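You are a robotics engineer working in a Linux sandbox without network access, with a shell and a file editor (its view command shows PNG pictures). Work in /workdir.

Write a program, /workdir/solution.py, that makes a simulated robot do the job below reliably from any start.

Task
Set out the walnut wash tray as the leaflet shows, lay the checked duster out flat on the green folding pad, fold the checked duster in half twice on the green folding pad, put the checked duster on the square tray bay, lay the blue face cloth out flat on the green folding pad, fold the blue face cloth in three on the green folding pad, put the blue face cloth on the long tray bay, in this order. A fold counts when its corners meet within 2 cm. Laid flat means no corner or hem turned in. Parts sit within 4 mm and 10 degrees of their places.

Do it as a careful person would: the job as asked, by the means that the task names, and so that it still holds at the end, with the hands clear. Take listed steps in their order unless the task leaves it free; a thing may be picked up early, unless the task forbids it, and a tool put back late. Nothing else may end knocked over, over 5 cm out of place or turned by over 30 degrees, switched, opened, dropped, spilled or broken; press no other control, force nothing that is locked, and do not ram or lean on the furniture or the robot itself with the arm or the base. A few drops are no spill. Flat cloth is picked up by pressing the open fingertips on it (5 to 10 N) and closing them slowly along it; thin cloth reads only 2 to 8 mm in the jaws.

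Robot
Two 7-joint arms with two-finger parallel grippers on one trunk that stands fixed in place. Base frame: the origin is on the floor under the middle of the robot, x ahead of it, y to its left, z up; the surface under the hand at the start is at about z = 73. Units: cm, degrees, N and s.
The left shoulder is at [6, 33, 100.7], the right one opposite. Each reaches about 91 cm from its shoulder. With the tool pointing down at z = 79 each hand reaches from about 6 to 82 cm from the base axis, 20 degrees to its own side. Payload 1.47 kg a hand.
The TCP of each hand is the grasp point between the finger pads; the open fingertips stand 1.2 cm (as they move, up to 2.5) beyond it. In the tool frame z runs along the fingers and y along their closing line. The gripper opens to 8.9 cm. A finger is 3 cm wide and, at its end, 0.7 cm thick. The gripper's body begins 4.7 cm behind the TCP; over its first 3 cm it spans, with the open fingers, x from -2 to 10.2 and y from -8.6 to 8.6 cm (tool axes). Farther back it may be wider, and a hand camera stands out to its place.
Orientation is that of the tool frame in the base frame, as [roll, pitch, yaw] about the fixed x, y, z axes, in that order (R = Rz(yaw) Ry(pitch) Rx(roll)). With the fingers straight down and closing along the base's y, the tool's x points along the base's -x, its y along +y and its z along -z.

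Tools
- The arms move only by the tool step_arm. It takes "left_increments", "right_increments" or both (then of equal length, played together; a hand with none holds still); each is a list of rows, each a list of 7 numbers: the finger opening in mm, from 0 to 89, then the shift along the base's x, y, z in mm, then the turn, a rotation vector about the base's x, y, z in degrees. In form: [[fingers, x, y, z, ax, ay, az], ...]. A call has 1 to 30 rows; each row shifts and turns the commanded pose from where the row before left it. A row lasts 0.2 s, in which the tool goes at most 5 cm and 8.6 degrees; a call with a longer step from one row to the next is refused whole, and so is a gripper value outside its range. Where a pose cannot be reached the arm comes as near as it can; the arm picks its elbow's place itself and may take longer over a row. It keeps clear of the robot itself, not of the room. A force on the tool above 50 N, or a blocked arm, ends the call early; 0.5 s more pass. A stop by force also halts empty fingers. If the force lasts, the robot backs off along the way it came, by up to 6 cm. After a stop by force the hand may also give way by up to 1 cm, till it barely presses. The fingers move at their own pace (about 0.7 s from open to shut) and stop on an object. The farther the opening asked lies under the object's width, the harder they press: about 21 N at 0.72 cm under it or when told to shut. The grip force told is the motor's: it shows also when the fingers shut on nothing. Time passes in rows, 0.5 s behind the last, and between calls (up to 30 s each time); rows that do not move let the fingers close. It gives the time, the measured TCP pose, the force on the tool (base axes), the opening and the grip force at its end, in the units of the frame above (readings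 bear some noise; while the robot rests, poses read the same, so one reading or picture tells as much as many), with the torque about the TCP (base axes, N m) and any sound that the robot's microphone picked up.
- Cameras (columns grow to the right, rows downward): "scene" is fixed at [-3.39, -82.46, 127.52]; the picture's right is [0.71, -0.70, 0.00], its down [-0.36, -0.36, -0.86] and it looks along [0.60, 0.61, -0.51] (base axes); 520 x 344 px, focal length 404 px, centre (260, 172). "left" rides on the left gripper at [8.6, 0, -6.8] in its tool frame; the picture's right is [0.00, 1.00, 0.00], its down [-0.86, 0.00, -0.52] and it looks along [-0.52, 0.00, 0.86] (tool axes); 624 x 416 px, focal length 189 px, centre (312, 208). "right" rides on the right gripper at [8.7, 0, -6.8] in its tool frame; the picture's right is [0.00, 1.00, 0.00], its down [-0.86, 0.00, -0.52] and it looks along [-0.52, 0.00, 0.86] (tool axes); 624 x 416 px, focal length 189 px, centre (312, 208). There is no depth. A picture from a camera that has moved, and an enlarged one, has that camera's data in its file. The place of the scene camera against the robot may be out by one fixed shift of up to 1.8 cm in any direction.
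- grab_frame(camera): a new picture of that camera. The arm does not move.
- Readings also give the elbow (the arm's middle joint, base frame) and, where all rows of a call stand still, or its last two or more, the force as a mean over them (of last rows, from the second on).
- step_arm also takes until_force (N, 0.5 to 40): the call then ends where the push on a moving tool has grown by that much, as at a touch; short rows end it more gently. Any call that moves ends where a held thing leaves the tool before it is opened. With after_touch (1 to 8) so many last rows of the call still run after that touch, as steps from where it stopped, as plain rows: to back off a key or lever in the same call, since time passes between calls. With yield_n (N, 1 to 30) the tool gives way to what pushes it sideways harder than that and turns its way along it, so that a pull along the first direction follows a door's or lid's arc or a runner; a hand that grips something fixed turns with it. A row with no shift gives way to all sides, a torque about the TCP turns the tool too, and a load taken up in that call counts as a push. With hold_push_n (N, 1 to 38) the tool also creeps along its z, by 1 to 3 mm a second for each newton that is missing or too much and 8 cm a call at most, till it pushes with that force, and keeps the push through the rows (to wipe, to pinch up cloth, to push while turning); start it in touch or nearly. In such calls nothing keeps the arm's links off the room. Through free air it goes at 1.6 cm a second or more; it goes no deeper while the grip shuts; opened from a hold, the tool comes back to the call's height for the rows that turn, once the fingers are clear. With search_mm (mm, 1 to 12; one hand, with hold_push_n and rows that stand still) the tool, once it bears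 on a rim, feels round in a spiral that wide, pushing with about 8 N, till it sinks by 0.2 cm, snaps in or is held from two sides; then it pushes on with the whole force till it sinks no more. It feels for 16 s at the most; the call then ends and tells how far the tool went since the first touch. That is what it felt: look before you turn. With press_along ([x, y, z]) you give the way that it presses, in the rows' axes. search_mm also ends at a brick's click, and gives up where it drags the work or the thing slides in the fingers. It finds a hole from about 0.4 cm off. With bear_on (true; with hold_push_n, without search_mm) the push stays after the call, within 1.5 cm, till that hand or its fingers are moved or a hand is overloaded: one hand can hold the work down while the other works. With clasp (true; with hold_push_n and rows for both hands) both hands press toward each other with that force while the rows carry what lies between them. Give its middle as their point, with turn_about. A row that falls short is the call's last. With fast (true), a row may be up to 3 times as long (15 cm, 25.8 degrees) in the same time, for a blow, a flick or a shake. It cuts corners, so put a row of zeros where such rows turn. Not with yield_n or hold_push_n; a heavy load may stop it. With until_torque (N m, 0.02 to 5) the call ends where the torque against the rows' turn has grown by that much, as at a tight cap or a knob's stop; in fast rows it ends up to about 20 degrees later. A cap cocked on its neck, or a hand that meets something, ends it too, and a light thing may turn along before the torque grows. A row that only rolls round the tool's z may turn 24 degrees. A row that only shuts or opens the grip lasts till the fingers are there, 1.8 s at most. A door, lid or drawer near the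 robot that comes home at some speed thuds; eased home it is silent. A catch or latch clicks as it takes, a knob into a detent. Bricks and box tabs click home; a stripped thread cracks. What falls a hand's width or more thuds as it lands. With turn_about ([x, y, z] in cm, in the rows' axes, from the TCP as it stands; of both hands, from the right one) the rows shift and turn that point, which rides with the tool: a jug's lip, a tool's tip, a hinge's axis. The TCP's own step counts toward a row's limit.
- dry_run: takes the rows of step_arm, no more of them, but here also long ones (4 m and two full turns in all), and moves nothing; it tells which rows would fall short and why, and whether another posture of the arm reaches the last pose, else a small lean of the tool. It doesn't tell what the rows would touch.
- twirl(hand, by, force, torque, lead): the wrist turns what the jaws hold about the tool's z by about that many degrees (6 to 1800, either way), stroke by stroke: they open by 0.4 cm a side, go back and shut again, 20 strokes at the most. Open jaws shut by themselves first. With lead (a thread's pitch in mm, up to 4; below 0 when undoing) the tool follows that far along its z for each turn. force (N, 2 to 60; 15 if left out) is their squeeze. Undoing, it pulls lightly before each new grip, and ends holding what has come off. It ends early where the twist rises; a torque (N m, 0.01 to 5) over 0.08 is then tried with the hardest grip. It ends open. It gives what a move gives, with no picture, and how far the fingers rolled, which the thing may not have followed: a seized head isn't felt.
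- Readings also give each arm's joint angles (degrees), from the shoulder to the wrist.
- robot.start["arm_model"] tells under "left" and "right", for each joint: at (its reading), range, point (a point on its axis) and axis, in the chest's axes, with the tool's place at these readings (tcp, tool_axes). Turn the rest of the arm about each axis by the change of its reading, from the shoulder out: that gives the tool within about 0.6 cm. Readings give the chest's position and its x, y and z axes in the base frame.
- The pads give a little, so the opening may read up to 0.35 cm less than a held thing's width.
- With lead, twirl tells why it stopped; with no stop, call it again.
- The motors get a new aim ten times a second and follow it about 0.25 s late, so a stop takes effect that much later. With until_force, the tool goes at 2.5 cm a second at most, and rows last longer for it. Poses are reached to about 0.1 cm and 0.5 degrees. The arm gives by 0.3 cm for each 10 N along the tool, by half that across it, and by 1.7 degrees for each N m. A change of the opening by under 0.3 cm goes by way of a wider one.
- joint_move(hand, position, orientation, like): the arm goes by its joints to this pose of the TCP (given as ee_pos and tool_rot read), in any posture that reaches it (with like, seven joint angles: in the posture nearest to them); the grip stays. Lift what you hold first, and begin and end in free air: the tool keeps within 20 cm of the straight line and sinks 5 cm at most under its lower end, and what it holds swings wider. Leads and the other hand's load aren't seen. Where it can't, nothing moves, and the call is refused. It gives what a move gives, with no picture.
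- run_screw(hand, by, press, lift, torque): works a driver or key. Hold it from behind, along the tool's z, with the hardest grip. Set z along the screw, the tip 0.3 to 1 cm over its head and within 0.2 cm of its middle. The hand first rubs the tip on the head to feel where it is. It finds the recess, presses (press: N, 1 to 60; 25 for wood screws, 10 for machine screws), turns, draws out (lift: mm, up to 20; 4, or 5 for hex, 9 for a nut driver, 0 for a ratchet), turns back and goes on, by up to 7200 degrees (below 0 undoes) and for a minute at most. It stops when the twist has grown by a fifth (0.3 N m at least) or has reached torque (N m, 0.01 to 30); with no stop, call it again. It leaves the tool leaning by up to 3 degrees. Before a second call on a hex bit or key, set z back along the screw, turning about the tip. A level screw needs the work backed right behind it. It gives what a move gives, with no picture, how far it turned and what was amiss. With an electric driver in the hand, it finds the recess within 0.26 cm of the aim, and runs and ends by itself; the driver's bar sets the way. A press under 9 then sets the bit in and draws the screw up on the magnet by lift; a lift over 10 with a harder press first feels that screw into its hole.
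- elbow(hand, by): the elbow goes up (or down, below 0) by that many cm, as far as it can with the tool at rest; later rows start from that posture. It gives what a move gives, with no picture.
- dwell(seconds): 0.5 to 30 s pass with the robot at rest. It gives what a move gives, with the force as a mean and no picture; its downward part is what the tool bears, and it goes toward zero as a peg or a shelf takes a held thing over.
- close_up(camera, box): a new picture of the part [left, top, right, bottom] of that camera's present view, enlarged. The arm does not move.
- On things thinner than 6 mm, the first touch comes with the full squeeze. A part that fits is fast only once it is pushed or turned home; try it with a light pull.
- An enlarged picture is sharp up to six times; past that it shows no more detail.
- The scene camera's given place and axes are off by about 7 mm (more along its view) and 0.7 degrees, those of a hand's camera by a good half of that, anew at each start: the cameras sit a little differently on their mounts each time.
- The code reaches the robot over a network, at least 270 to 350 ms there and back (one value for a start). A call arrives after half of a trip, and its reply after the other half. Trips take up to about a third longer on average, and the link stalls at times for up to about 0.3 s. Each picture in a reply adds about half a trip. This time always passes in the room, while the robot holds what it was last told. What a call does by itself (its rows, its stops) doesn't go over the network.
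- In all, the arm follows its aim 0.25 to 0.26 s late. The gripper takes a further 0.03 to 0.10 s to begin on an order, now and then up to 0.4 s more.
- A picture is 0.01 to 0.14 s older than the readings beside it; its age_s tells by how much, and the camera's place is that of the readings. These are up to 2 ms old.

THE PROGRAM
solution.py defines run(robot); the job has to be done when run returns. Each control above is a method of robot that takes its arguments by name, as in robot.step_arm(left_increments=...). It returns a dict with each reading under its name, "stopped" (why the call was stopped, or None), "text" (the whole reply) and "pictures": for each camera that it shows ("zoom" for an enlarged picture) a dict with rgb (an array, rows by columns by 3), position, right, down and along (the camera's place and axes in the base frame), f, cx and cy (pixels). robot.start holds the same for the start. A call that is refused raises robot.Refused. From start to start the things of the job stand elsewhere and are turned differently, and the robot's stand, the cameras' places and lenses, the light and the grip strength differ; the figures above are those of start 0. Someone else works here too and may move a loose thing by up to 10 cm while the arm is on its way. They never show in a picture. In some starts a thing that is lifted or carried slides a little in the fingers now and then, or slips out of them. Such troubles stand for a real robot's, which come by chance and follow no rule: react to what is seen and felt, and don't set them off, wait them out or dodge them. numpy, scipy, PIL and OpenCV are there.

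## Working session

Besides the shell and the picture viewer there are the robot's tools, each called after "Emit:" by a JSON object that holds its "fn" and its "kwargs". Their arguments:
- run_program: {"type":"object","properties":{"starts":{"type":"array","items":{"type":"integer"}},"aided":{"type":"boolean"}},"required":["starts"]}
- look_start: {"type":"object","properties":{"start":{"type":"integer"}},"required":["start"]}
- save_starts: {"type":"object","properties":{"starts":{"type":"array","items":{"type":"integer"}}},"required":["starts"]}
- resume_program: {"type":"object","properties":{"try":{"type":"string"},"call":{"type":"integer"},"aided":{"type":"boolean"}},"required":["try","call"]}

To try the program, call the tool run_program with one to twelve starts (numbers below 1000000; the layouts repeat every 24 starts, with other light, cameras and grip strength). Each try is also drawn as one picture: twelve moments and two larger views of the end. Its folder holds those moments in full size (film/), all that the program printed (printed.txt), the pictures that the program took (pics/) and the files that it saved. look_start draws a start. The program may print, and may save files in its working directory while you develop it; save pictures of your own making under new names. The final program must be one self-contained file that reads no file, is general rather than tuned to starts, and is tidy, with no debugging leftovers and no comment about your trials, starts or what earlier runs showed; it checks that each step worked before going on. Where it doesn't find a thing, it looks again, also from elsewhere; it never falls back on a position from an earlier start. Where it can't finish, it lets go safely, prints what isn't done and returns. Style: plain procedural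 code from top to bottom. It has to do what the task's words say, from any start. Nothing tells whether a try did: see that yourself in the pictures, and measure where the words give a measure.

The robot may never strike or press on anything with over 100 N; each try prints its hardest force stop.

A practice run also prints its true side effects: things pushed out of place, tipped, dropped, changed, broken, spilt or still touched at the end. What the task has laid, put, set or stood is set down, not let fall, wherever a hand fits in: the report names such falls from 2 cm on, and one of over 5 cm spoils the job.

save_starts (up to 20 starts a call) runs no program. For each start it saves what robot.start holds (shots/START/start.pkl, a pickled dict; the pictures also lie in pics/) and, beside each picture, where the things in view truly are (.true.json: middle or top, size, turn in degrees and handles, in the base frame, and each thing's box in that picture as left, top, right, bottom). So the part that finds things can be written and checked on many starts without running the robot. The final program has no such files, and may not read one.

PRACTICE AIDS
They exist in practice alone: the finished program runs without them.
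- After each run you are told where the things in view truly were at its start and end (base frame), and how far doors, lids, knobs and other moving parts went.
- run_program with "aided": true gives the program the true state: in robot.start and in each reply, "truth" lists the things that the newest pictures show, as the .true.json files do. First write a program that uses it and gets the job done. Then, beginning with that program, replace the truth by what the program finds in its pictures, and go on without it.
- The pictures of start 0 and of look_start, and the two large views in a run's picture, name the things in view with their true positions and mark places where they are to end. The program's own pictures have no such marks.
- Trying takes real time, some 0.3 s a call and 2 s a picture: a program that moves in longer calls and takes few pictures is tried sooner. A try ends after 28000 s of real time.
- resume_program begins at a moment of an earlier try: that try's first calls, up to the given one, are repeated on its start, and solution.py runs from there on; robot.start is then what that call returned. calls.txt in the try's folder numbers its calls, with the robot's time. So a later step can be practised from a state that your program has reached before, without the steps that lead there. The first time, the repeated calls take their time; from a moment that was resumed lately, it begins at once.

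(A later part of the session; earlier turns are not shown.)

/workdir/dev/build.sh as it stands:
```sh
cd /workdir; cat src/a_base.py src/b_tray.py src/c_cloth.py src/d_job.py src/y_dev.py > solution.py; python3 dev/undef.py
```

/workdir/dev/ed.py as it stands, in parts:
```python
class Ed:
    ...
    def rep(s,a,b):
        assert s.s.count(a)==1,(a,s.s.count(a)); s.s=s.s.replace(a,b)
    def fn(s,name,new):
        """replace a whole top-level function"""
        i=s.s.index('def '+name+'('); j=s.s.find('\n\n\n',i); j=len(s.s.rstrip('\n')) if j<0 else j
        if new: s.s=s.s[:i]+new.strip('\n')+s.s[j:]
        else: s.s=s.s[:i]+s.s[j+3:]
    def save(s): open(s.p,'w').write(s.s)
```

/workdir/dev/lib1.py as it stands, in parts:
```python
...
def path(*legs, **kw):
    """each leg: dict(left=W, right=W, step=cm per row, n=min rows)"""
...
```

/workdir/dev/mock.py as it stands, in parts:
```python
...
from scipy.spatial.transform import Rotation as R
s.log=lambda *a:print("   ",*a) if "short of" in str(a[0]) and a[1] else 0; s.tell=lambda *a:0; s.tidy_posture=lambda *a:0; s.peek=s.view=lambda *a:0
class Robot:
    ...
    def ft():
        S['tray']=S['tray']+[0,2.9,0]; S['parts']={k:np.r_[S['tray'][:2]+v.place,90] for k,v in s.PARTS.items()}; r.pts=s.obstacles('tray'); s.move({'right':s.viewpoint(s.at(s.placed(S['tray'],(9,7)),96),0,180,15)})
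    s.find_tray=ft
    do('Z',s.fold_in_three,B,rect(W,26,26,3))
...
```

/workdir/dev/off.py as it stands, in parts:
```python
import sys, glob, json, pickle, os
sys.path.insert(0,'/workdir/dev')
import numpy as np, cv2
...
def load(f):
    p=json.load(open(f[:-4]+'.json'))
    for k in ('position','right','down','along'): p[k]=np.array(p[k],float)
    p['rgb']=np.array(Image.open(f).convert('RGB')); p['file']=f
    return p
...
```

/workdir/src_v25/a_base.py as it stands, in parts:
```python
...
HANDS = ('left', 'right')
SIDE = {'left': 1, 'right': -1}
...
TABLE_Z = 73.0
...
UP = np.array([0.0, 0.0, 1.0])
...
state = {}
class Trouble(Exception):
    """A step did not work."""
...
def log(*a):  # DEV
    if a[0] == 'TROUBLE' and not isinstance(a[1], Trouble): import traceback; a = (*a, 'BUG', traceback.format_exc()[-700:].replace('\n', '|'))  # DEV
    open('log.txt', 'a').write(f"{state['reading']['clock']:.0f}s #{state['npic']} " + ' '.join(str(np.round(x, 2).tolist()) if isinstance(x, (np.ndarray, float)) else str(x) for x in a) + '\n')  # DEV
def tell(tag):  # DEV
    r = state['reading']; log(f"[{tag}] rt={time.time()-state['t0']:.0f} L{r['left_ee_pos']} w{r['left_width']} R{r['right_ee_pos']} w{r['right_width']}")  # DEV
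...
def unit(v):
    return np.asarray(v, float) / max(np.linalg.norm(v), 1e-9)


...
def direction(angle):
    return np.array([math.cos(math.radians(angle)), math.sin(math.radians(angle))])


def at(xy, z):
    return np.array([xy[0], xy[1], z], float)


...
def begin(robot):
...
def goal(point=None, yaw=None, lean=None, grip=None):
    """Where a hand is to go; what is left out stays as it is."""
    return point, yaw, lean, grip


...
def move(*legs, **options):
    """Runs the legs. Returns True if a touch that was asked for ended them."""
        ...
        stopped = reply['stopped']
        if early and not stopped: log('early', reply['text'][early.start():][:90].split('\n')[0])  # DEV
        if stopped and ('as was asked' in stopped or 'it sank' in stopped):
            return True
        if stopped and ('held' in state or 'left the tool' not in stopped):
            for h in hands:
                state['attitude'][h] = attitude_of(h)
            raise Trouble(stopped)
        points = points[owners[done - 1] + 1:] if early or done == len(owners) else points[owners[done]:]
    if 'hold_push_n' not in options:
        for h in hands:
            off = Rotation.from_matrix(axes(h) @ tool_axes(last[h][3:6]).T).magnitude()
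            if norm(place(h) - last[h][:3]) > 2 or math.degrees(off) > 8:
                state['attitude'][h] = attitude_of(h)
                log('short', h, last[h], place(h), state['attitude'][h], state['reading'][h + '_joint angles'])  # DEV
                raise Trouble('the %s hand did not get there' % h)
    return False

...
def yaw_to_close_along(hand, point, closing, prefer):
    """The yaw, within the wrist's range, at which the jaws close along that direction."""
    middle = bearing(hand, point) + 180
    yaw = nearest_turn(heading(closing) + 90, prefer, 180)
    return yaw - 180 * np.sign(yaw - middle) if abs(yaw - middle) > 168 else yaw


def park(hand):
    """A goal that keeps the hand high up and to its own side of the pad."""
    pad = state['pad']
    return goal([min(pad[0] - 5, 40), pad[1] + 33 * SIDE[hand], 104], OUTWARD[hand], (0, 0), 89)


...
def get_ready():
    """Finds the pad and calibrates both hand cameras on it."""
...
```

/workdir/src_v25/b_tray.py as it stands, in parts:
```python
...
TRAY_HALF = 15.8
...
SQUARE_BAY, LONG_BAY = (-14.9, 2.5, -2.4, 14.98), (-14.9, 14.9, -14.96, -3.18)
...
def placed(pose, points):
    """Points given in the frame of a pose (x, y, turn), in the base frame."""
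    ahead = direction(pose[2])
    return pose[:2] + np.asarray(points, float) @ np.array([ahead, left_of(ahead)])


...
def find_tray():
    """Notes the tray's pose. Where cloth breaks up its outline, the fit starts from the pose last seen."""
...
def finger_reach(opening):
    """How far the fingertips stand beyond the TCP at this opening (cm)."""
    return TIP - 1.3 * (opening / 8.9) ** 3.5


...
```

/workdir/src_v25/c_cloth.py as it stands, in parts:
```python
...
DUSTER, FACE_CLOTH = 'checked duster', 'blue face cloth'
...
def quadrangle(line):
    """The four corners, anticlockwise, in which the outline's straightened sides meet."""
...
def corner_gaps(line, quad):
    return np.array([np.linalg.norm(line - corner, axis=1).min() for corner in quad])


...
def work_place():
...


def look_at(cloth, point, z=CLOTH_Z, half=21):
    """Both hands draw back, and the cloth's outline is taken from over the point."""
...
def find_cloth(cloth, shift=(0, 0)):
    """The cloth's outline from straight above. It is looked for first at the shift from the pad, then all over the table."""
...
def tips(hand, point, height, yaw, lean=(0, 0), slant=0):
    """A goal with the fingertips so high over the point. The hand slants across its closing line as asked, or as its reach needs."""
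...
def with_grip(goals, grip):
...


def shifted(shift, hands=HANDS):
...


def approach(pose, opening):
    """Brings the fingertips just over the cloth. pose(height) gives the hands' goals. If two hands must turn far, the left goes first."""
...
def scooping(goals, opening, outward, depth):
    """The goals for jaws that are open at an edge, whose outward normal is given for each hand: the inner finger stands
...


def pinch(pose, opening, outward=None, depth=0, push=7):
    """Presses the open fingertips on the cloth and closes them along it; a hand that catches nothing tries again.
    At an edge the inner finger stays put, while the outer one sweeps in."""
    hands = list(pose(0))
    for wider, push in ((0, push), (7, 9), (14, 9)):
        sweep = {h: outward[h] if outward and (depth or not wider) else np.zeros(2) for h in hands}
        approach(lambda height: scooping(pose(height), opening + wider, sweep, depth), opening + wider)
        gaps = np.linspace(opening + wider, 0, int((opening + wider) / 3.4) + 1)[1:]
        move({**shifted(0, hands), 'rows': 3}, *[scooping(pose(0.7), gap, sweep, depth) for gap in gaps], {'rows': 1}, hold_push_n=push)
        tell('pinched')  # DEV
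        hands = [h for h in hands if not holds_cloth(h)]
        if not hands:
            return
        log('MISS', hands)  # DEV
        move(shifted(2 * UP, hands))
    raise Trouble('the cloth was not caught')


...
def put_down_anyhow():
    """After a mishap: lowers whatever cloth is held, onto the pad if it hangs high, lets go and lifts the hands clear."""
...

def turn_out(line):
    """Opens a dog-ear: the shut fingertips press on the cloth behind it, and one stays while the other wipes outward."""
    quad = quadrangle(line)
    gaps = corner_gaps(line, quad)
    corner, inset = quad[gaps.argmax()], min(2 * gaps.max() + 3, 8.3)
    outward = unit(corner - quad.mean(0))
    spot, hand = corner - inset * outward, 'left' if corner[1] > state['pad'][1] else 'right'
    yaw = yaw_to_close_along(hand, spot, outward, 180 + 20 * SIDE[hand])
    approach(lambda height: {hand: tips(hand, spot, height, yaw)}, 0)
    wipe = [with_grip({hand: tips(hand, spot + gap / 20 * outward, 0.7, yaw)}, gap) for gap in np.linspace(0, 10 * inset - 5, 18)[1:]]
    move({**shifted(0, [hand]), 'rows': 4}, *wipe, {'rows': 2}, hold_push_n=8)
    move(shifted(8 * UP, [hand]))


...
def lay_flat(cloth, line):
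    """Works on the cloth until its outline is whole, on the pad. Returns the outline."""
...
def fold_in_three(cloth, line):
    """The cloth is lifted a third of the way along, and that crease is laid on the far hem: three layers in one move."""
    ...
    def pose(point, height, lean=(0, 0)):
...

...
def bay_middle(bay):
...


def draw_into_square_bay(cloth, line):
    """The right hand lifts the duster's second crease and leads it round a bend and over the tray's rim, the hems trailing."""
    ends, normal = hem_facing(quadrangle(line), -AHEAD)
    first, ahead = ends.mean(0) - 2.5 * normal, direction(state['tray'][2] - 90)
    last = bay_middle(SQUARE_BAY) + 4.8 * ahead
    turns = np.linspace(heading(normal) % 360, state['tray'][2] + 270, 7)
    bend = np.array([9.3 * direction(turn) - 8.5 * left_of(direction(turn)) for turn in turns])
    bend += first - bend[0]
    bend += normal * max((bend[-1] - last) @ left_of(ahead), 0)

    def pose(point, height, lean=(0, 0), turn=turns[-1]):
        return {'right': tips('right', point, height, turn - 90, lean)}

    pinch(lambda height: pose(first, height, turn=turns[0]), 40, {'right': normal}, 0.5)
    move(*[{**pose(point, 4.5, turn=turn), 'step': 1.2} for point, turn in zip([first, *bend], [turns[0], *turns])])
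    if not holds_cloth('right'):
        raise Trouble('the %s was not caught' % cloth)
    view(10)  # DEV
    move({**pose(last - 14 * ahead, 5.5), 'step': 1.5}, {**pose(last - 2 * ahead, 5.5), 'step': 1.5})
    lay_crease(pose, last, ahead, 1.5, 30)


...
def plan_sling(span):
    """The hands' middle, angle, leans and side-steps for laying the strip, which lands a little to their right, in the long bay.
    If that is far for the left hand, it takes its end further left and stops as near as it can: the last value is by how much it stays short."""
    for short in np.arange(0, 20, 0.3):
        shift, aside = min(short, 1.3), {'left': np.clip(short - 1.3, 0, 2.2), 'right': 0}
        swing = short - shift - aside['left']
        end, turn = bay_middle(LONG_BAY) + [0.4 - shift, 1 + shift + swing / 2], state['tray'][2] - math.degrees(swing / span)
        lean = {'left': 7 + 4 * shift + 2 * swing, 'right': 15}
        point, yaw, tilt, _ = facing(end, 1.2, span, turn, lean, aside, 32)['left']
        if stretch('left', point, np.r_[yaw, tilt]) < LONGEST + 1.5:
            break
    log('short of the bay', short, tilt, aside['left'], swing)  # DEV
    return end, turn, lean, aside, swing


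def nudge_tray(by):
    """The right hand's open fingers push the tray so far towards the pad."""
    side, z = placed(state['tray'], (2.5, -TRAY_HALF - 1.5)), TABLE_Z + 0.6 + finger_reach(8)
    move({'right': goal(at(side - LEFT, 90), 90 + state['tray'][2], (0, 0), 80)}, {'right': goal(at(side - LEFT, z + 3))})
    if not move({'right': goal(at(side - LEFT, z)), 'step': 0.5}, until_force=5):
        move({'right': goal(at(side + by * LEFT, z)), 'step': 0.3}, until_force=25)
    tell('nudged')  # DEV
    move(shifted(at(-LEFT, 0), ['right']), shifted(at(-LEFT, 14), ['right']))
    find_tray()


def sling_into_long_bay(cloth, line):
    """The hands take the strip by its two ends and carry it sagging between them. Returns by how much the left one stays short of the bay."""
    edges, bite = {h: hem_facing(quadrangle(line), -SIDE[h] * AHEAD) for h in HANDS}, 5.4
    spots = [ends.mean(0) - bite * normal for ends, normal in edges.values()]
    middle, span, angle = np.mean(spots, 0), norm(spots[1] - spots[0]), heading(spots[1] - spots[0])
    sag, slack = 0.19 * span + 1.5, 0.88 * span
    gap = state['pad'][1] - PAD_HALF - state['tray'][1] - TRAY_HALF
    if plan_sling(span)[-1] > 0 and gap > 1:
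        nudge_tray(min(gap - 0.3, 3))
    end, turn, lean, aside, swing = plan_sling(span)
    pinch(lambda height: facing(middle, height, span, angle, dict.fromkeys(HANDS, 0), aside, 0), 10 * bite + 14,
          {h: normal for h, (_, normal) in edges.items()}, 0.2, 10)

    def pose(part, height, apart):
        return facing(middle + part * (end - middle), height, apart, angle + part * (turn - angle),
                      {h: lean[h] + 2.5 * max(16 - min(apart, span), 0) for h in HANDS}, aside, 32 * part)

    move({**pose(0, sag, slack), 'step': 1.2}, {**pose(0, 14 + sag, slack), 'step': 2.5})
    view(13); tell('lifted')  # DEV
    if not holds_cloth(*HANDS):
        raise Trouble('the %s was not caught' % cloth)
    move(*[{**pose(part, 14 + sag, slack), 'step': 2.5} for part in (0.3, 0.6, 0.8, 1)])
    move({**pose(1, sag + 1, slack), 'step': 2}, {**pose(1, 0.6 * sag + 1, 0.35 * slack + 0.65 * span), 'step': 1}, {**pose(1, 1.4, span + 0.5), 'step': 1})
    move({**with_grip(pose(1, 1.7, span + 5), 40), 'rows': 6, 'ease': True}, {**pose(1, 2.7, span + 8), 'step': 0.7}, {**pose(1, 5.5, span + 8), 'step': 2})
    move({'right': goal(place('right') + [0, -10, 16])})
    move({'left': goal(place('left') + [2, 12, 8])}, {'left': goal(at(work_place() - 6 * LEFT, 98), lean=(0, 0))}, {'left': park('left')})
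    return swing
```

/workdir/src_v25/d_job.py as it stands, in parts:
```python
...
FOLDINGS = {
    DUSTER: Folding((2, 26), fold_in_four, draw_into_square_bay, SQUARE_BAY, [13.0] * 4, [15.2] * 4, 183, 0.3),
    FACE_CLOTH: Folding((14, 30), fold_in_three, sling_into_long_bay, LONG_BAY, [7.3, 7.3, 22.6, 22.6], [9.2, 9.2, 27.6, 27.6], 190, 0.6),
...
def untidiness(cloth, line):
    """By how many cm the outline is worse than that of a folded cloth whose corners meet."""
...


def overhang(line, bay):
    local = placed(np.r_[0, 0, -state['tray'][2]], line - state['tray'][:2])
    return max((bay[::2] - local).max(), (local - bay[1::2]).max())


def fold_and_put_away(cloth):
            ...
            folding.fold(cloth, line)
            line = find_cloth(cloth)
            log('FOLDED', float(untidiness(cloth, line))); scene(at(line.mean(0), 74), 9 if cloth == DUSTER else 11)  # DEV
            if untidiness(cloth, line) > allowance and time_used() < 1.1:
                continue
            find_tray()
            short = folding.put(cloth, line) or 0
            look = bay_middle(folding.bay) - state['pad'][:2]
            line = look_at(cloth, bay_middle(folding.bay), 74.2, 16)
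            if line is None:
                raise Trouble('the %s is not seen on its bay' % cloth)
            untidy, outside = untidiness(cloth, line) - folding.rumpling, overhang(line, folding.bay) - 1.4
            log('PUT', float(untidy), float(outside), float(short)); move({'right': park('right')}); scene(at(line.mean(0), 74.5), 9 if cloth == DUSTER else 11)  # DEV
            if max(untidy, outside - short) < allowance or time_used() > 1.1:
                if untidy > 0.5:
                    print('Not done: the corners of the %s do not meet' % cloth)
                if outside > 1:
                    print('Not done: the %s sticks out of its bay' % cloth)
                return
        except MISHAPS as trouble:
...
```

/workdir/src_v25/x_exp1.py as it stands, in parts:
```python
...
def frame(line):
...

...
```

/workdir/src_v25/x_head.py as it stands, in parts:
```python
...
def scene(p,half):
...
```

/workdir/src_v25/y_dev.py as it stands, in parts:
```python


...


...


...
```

```bash
cd /workdir && python3 - <<'E'
import pickle,glob,re,numpy as np
for f in sorted(glob.glob('runs/02[3-8]_start*/log.txt')):
    L=open(f).read()
    try: R=[r for r in pickle.load(open(f[:-3]+'pkl','rb')) if 'left_ee_pos' in r]
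    except Exception: continue
    for m in re.finditer(r'(\d+)s #\d+ FOLD checked',L):
        t=int(m.group(1)); S=[r for r in R if t+1<=r['clock']<=t+60]
        nxt=re.search(r'LOOK area (\d+) sides (\[.*?\]) gaps (\[.*?\])',L[m.end():])
        i=next(k for k,r in enumerate(S) if r['left_width']<0.5)
        j=next((k for k,r in enumerate(S) if k>i+2 and max(r['left_width'],r['right_width'])>2),len(S))-1
        I=lambda v:[int(x) for x in v]
        print(f[5:17],'dur',round(S[i]['clock']-S[i-1]['clock']),'Fy',I([S[i+1]['left_wrist_force'][1],S[i+1]['right_wrist_force'][1]]),'L',I(S[i]['left_joint angles'][:3:2]),I(S[j]['left_joint angles'][:6]),'R',I(S[i]['right_joint angles'][:3:2]),I(S[j]['right_joint angles'][:6]),nxt and nxt.group(1),nxt and nxt.group(3))
E
```

```text
026_start240 dur 10 Fy [-1, 0] L [44, -4] [-3, 41, 46, 122, 44, 7] R [8, 8] [19, 19, -7, 132, 70, 43] 208 [0.3, 0.3, 0.6, 0.1]
026_start241 dur 10 Fy [0, 0] L [17, 13] [-18, 33, 48, 131, 52, 14] R [24, 4] [31, 23, -5, 126, 77, 37] 204 [0.2, 0.3, 0.2, 0.1]
026_start242 dur 12 Fy [-3, 3] L [2, 21] [25, 15, -6, 139, 77, 39] R [51, -7] [16, 25, 24, 128, 83, 20] 201 [0.2, 0.1, 0.6, 1.0]
026_start243 dur 12 Fy [-1, 2] L [51, -11] [26, 23, 11, 130, 86, 26] R [9, 16] [32, 15, -10, 138, 79, 38] 207 [0.2, 0.2, 0.3, 0.4]
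026_start244 dur 17 Fy [-3, 3] L [27, 8] [8, 21, 23, 135, 80, 26] R [23, 8] [48, 19, -20, 134, 85, 39] 204 [0.3, 0.3, 0.7, 0.1]
026_start246 dur 12 Fy [-3, 4] L [29, 12] [-18, 39, 58, 135, 49, 1] R [13, 14] [38, 16, -16, 138, 80, 40] 201 [0.1, 0.1, 0.5, 0.1]
026_start247 dur 7 Fy [0, 0] L [14, 15] [35, 17, -9, 135, 82, 37] R [20, 15] [-14, 30, 50, 135, 71, 11] 203 [0.4, 0.5, 0.0, 1.0]
026_start250 dur 5 Fy [-4, 4] L [11, 10] [38, 16, -20, 139, 79, 43] R [44, -4] [8, 28, 34, 128, 79, 15] 208 [0.3, 0.1, 0.7, 0.5]
026_start255 dur 11 Fy [0, -1] L [12, 8] [22, 20, -5, 131, 72, 41] R [56, -18] [24, 28, 12, 121, 78, 25] 204 [0.2, 0.3, 0.3, 0.8]
026_start256 dur 10 Fy [0, 0] L [17, 9] [44, 16, -25, 139, 80, 43] R [64, -17] [32, 24, 7, 128, 87, 26] 202 [0.3, 0.9, 0.2, 0.4]
026_start262 dur 9 Fy [-2, 3] L [21, 5] [29, 22, -6, 128, 76, 39] R [42, -8] [15, 25, 16, 127, 75, 27] 206 [0.4, 0.5, 0.8, 0.3]
026_start262 dur 10 Fy [-2, 2] L [21, 4] [30, 22, -7, 128, 76, 39] R [15, 19] [-27, 43, 56, 134, 17, 5] 201 [0.1, 0.5, 0.5, 0.2]
028_start480 dur 10 Fy [-2, 2] L [43, -3] [-3, 40, 46, 122, 44, 7] R [15, 1] [28, 20, -16, 132, 72, 46] 206 [0.1, 0.2, 0.1, 0.2]
028_start488 dur 21 Fy [-3, 2] L [13, 13] [36, 17, -10, 136, 82, 37] R [40, -4] [22, 21, 12, 133, 85, 27] 206 [0.3, 0.1, 0.0, 0.1]
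028_start489 dur 5 Fy [-2, 2] L [22, 20] [-23, 42, 60, 138, 24, 0] R [-1, 27] [19, 15, 2, 138, 77, 36] 199 [0.4, 0.2, 0.6, 0.5]
028_start491 dur 10 Fy [-1, 0] L [34, -7] [131, -34, -113, 145, 32, 12] R [44, 0] [0, 30, 42, 129, 76, 11] 204 [0.2, 0.1, 0.9, 0.4]
028_start492 dur 10 Fy [-1, 2] L [21, 9] [-13, 31, 43, 130, 57, 16] R [14, 13] [22, 23, 3, 126, 74, 34] 208 [0.3, 0.3, 0.4, 0.2]
028_start493 dur 10 Fy [0, 1] L [20, 10] [-13, 30, 43, 130, 59, 17] R [22, 5] [30, 23, -4, 126, 76, 37] 205 [0.2, 0.2, 0.3, 0.5]
028_start494 dur 10 Fy [-1, 0] L [24, 6] [-5, 28, 34, 129, 65, 21] R [37, -8] [49, 25, -25, 126, 82, 44] 199 [0.2, 0.7, 0.3, 0.3]
028_start497 dur 11 Fy [-3, 2] L [29, 9] [-14, 35, 54, 133, 60, 5] R [27, -1] [64, 21, -43, 137, 86, 50] 205 [0.2, 0.5, 0.9, 0.4]
028_start499 dur 10 Fy [0, 0] L [23, 4] [48, 19, -23, 135, 84, 41] R [48, -14] [34, 20, 0, 133, 86, 32] 208 [0.4, 0.0, 0.7, 0.4]
028_start500 dur 7 Fy [0, 0] L [43, -4] [14, 24, 24, 130, 83, 21] R [10, 14] [33, 15, -11, 138, 80, 39] 208 [0.3, 0.4, 0.9, 0.1]
028_start500 dur 5 Fy [-2, 2] L [47, -6] [19, 23, 18, 130, 84, 23] R [36, -9] [134, -36, -113, 144, 29, 10] 205 [0.4, 0.2, 0.7, 0.3]
028_start500 dur 10 Fy [-6, 5] L [35, 3] [0, 27, 39, 131, 76, 15] R [16, 9] [43, 16, -21, 138, 81, 42] 185 [0.9, 0.5, 0.3, 1.0]
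028_start501 dur 10 Fy [0, 1] L [17, 19] [-10, 25, 43, 136, 74, 18] R [2, 30] [20, 18, 9, 134, 80, 31] 193 [0.2, 0.2, 0.1, 1.3]
028_start503 dur 10 Fy [-2, 1] L [16, 18] [-8, 24, 41, 136, 74, 19] R [11, 21] [30, 18, 0, 134, 81, 33] 209 [0.3, 0.5, 0.5, 0.0]
```

```bash
cd /workdir && cat > /tmp/e1.py <<'E'
import sys; sys.path.insert(0,'/workdir/dev')
from ed import Ed
e=Ed('a_base.py')
e.rep("""        points = points[owners[done - 1] + 1:] if early or done == len(owners) else points[owners[done]:]
""","""        points = points[owners[done - 1] + (not stopped):] if early or done == len(owners) else points[owners[done]:]
""")
e.save()
e=Ed('c_cloth.py')
e.rep("""        approach(lambda height: scooping(pose(height), opening + wider, sweep, depth), opening + wider)
""","""        if wider:
            move({**scooping(pose(3), opening + wider, sweep, depth), 'rows': 4}, scooping(pose(0.7), opening + wider, sweep, depth))
        else:
            approach(lambda height: scooping(pose(height), opening, sweep, depth), opening)
""")
e.fn('turn_out','''
def wipe(hand, spot, way, length, prefer):
    """The shut fingertips press on the cloth at the spot, and one stays there while the other wipes so far that way."""
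    yaw = yaw_to_close_along(hand, spot, way, prefer)
    approach(lambda height: {hand: tips(hand, spot, height, yaw)}, 0)
    stroke = [with_grip({hand: tips(hand, spot + gap / 2 * way, 0.7, yaw)}, 10 * gap) for gap in np.linspace(0, length, 18)[1:]]
    move({**shifted(0, [hand]), 'rows': 4}, *stroke, {'rows': 2}, hold_push_n=8)
    move(shifted(8 * UP, [hand]))


def turn_out(line):
    """Opens the largest dog-ear by wiping outward over it."""
    quad = quadrangle(line)
    gaps = corner_gaps(line, quad)
    corner, inset = quad[gaps.argmax()], min(2 * gaps.max() + 3, 8.3)
    outward, hand = unit(corner - quad.mean(0)), 'left' if corner[1] > state['pad'][1] else 'right'
    wipe(hand, corner - inset * outward, outward, inset - 0.5, 180 + 20 * SIDE[hand])
''')
e.rep("""        shift, aside = min(short, 1.3), {'left': np.clip(short - 1.3, 0, 2.2), 'right': 0}""",
"""        shift, aside = min(short, 1.6), {'left': np.clip(short - 1.6, 0, 2.2), 'right': 0}""")
e.rep("[0.4 - shift, 1 + shift + swing / 2]","[0.4 - 0.8 * shift, 0.5 + shift + swing / 2]")
e.rep("7 + 4 * shift + 2 * swing","7 + 3 * shift + 2 * swing")
e.fn('nudge_tray','''
def nudge_tray(by):
    """The right hand's open fingers take the tray's far outer corner between them, and push it by so much."""
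    yaw, z = 135 + state['tray'][2], TABLE_Z + 0.6 + finger_reach(5)
    touch, back = placed(state['tray'], (TRAY_HALF - 0.9, 0.9 - TRAY_HALF)), -2.5 * direction(yaw)
    move({'right': goal(at(touch + back, 90), yaw, (0, 0), 50)}, {'right': goal(at(touch + back, z + 3))})
    if not move({'right': goal(at(touch + back, z)), 'step': 0.5}, until_force=5):
        state['nudged'] = True
        move({'right': goal(at(touch, z)), 'step': 0.3}, {'right': goal(at(touch + by, z)), 'step': 0.3}, until_force=25)
    tell('nudged'); log('by', by, state['reading']['right_wrist_force']); scene(at(touch + by, 75), 8)  # DEV
    move(shifted(at(back, 0), ['right']), shifted(at(back, 14), ['right']))
    find_tray()


def smooth_ends(cloth):
    """Wipes outward over the four corners of the strip in the long bay, since the ends that were held tend to stay rucked."""
    line = look_in_bay(cloth, LONG_BAY)
    log('RAW'); move({'right': park('right')}); scene(at(line.mean(0), 74.5), 10)  # DEV
    middle = np.clip(in_tray(quadrangle(line).mean(0)), (-2, LONG_BAY[2] + 4.2), (2, LONG_BAY[3] - 4.2))
    if state.get('onpad'): middle = in_tray(quadrangle(line).mean(0))  # DEV
    for end, side in ((1, 1), (1, -1), (-1, -1), (-1, 1)):
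        spot = middle + [5.3 * end, 2.3 * side]
        wipe('right', placed(state['tray'], spot), end * direction(state['tray'][2]), min(LONG_BAY[1] - 1.1 - end * spot[0], 8), 90)
''')
e.rep('''def draw_into_square_bay(''','''def in_tray(points):
    """The points in the tray's frame."""
    return placed(np.r_[0, 0, -state['tray'][2]], points - state['tray'][:2])


def look_in_bay(cloth, bay):
    line = look_at(cloth, bay_middle(bay), 74.2, 16)
    if line is None:
        raise Trouble('the %s is not seen on its bay' % cloth)
    return line


def draw_into_square_bay(''')
e.rep("""    if plan_sling(span)[-1] > 0 and gap > 1:
        nudge_tray(min(gap - 0.3, 3))
""","""    if plan_sling(span)[-1] > 0 and 'nudged' not in state:
        nudge_tray(np.array([-3.1, np.clip(gap - 0.4, 0, 2.8)]))
""")
e.rep("dict.fromkeys(HANDS, 0), aside, 0), 10 * bite + 14,","dict.fromkeys(HANDS, 0), aside, state.get('pre', 0)), 10 * bite + 14,")
e.rep("aside, 32 * part)","aside, state.get('pre', 0) * (1 - part) + state.get('slant', 32) * part)")
e.rep("""{**pose(1, 1.4, span + 0.5), 'step': 1})
""","""{**pose(1, 1.4, span + 0.5), 'step': 1})
    scene(at(end, 76), 10)  # DEV
""")
e.rep("""{'left': park('left')})
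    return swing""","""{'left': park('left')})
    smooth_ends(cloth)
    return 1.4 * swing""")
e.save()
e=Ed('d_job.py')
e.rep("[15.2] * 4, 183, 0.3)","[15.2] * 4, 196, 0.4)")
e.rep("""    local = placed(np.r_[0, 0, -state['tray'][2]], line - state['tray'][:2])
    return max((bay[::2] - local).max(), (local - bay[1::2]).max())""","""    return max((bay[::2] - in_tray(line)).max(), (in_tray(line) - bay[1::2]).max())""")
e.rep("""            line = look_at(cloth, bay_middle(folding.bay), 74.2, 16)
            if line is None:
                raise Trouble('the %s is not seen on its bay' % cloth)
""","""            line = look_in_bay(cloth, folding.bay)
""")
e.save()
E
python3 /tmp/e1.py && head -3 src/x_head.py > src/x_lay.py && cat > src/x_exp13.py <<'E'
def attempt(f,*a):
    try: f(*a)
    except Exception as e:
        import traceback; log('TROUBLE', Trouble(e), traceback.format_exc()[-300:].replace('\n','|')); put_down_anyhow()
def blue(k):
    G=globals(); cloth=FACE_CLOTH; clock=lambda:state['reading']['clock']; state['begun']=clock(); G['PATIENCE']=380
    line=lay_flat(cloth,find_cloth(cloth,(14,30)))
    log('FOLD blue'); fold_in_three(cloth,line); line=find_cloth(cloth); log('FOLDED',float(untidiness(cloth,line))); scene(at(line.mean(0),74),10)
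    real=G['plan_sling'],G['look_in_bay']; j=0
    while clock()<600 and untidiness(cloth,line)<0.9 and j<3:
        state.update(onpad=True,slant=56,pre=25*((k+j)%2)); j+=1
        G['plan_sling']=lambda span:(work_place()+[0,-3],state['tray'][2],{'left':7,'right':15},{'left':0,'right':0},0)
        G['look_in_bay']=lambda c,b:find_cloth(c)
        log('SLING pad',state['pre']); sling_into_long_bay(cloth,line); line=find_cloth(cloth); log('PUT',float(untidiness(cloth,line))); scene(at(line.mean(0),74),10)
    G['plan_sling'],G['look_in_bay']=real; state.update(onpad=False,slant=32,pre=25*((k+j)%2))
    find_tray(); log('SLING bay',state['pre']); sling_into_long_bay(cloth,line); line=look_in_bay(cloth,LONG_BAY)
    log('PUT',float(untidiness(cloth,line)),float(overhang(line,LONG_BAY)),in_tray(quadrangle(line).mean(0))); move({'right': park('right')}); scene(at(line.mean(0),74.5),10)
def run(robot):
    begin(robot)
    k=int(np.asarray(robot.start['pictures']['scene']['rgb']).sum())%2
    try:
        get_ready(); find_tray(); tell('tray')
        attempt(blue,k)
    except Exception as e:
        import traceback; log(traceback.format_exc()[-500:])
    tell('end'); pickle.dump(state['replies'],open('log.pkl','wb'))
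E
sh dev/build.sh; sed -i "s/s.peek=s.view=lambda \*a:0/s.peek=s.view=s.scene=lambda *a:0/; s/S\['tray'\]=S\['tray'\]+\[0,2.9,0\]/S['tray']=S['tray']+[-3.1,2.8,0]/; s/^    s.find_tray=ft/    s.find_tray=ft\n    def lib(c,b):\n        o=s.outline; s.outline=lambda *a:None; s.look_at(c,s.bay_middle(b),74.2,16); s.outline=o; return rect(s.bay_middle(b)+[0,1.5],25,8)\n    s.look_in_bay=lib/" dev/mock.py; python3 dev/mock.py 2>&1 | grep -i "sling\|short\|Error" | cut -c1-250
```

```text
undefined set()
unused ['peek'] dups []
    short of the bay 11.1 [ -3.56622406 -60.00201702] 2.2 7.3
    short of the bay 4.2 [ 11.01774514 -56.3326663 ] 2.2 0.3999999999999999
   slingS lfar=63.7 llean=59 rclear=-0.3
    short of the bay 1.5 [ 11.5 -56. ] 0.0 0.0
    short of the bay 1.5 [ 11.5 -56. ] 0.0 0.0
   slingS llean=59 lfar=63.5 rclear=-0.3
   slingS lfar=63.7 llean=57 rclear=-0.3
   slingS llean=61 rclear=-0.3
   slingS rclear=-0.3
   slingS rclear=-0.3
   slingS rclear=-0.3
```

```bash
cd /workdir && cat > /tmp/e2.py <<'E'
import sys; sys.path.insert(0,'/workdir/dev')
from ed import Ed
e=Ed('c_cloth.py')
e.rep("""    middle = np.clip(in_tray(quadrangle(line).mean(0)), (-2, LONG_BAY[2] + 4.2), (2, LONG_BAY[3] - 4.2))
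    if state.get('onpad'): middle = in_tray(quadrangle(line).mean(0))  # DEV
""","""    middle = in_tray(quadrangle(line).mean(0))
""")
e.rep("""        spot = middle + [5.3 * end, 2.3 * side]
""","""        spot = np.clip(middle + [5.3 * end, 2.3 * side], (-7, LONG_BAY[2] + 2), (7, LONG_BAY[3] - 2.8))
        if state.get('onpad'): spot = middle + [5.3 * end, 2.3 * side]  # DEV
""")
e.rep("min(LONG_BAY[1] - 1.1 - end * spot[0], 8), 90)","8 if state.get('onpad') else min(LONG_BAY[1] - 1.1 - end * spot[0], 8), 90)")
e.save()
E
python3 /tmp/e2.py; sh dev/build.sh; python3 dev/mock.py 2>&1 | grep -i "sling\|short\|Error" | cut -c1-250; cat src/a_base.py src/b_tray.py src/c_cloth.py src/d_job.py src/y_dev.py src/x_exp13.py > solution.py; python3 dev/undef.py
```

```text
undefined set()
unused ['peek'] dups []
    short of the bay 11.1 [ -3.56622406 -60.00201702] 2.2 7.3
    short of the bay 4.2 [ 11.01774514 -56.3326663 ] 2.2 0.3999999999999999
   slingS lfar=63.7 llean=59 rclear=0.4
    short of the bay 1.5 [ 11.5 -56. ] 0.0 0.0
    short of the bay 1.5 [ 11.5 -56. ] 0.0 0.0
   slingS llean=59 lfar=63.5 rclear=0.4
   slingS lfar=63.7 llean=57 rclear=0.4
   slingS llean=61 rclear=0.4
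   slingS rclear=0.4
   slingS rclear=0.4
   slingS rclear=0.4
undefined set()
unused ['peek'] dups ['run']
```

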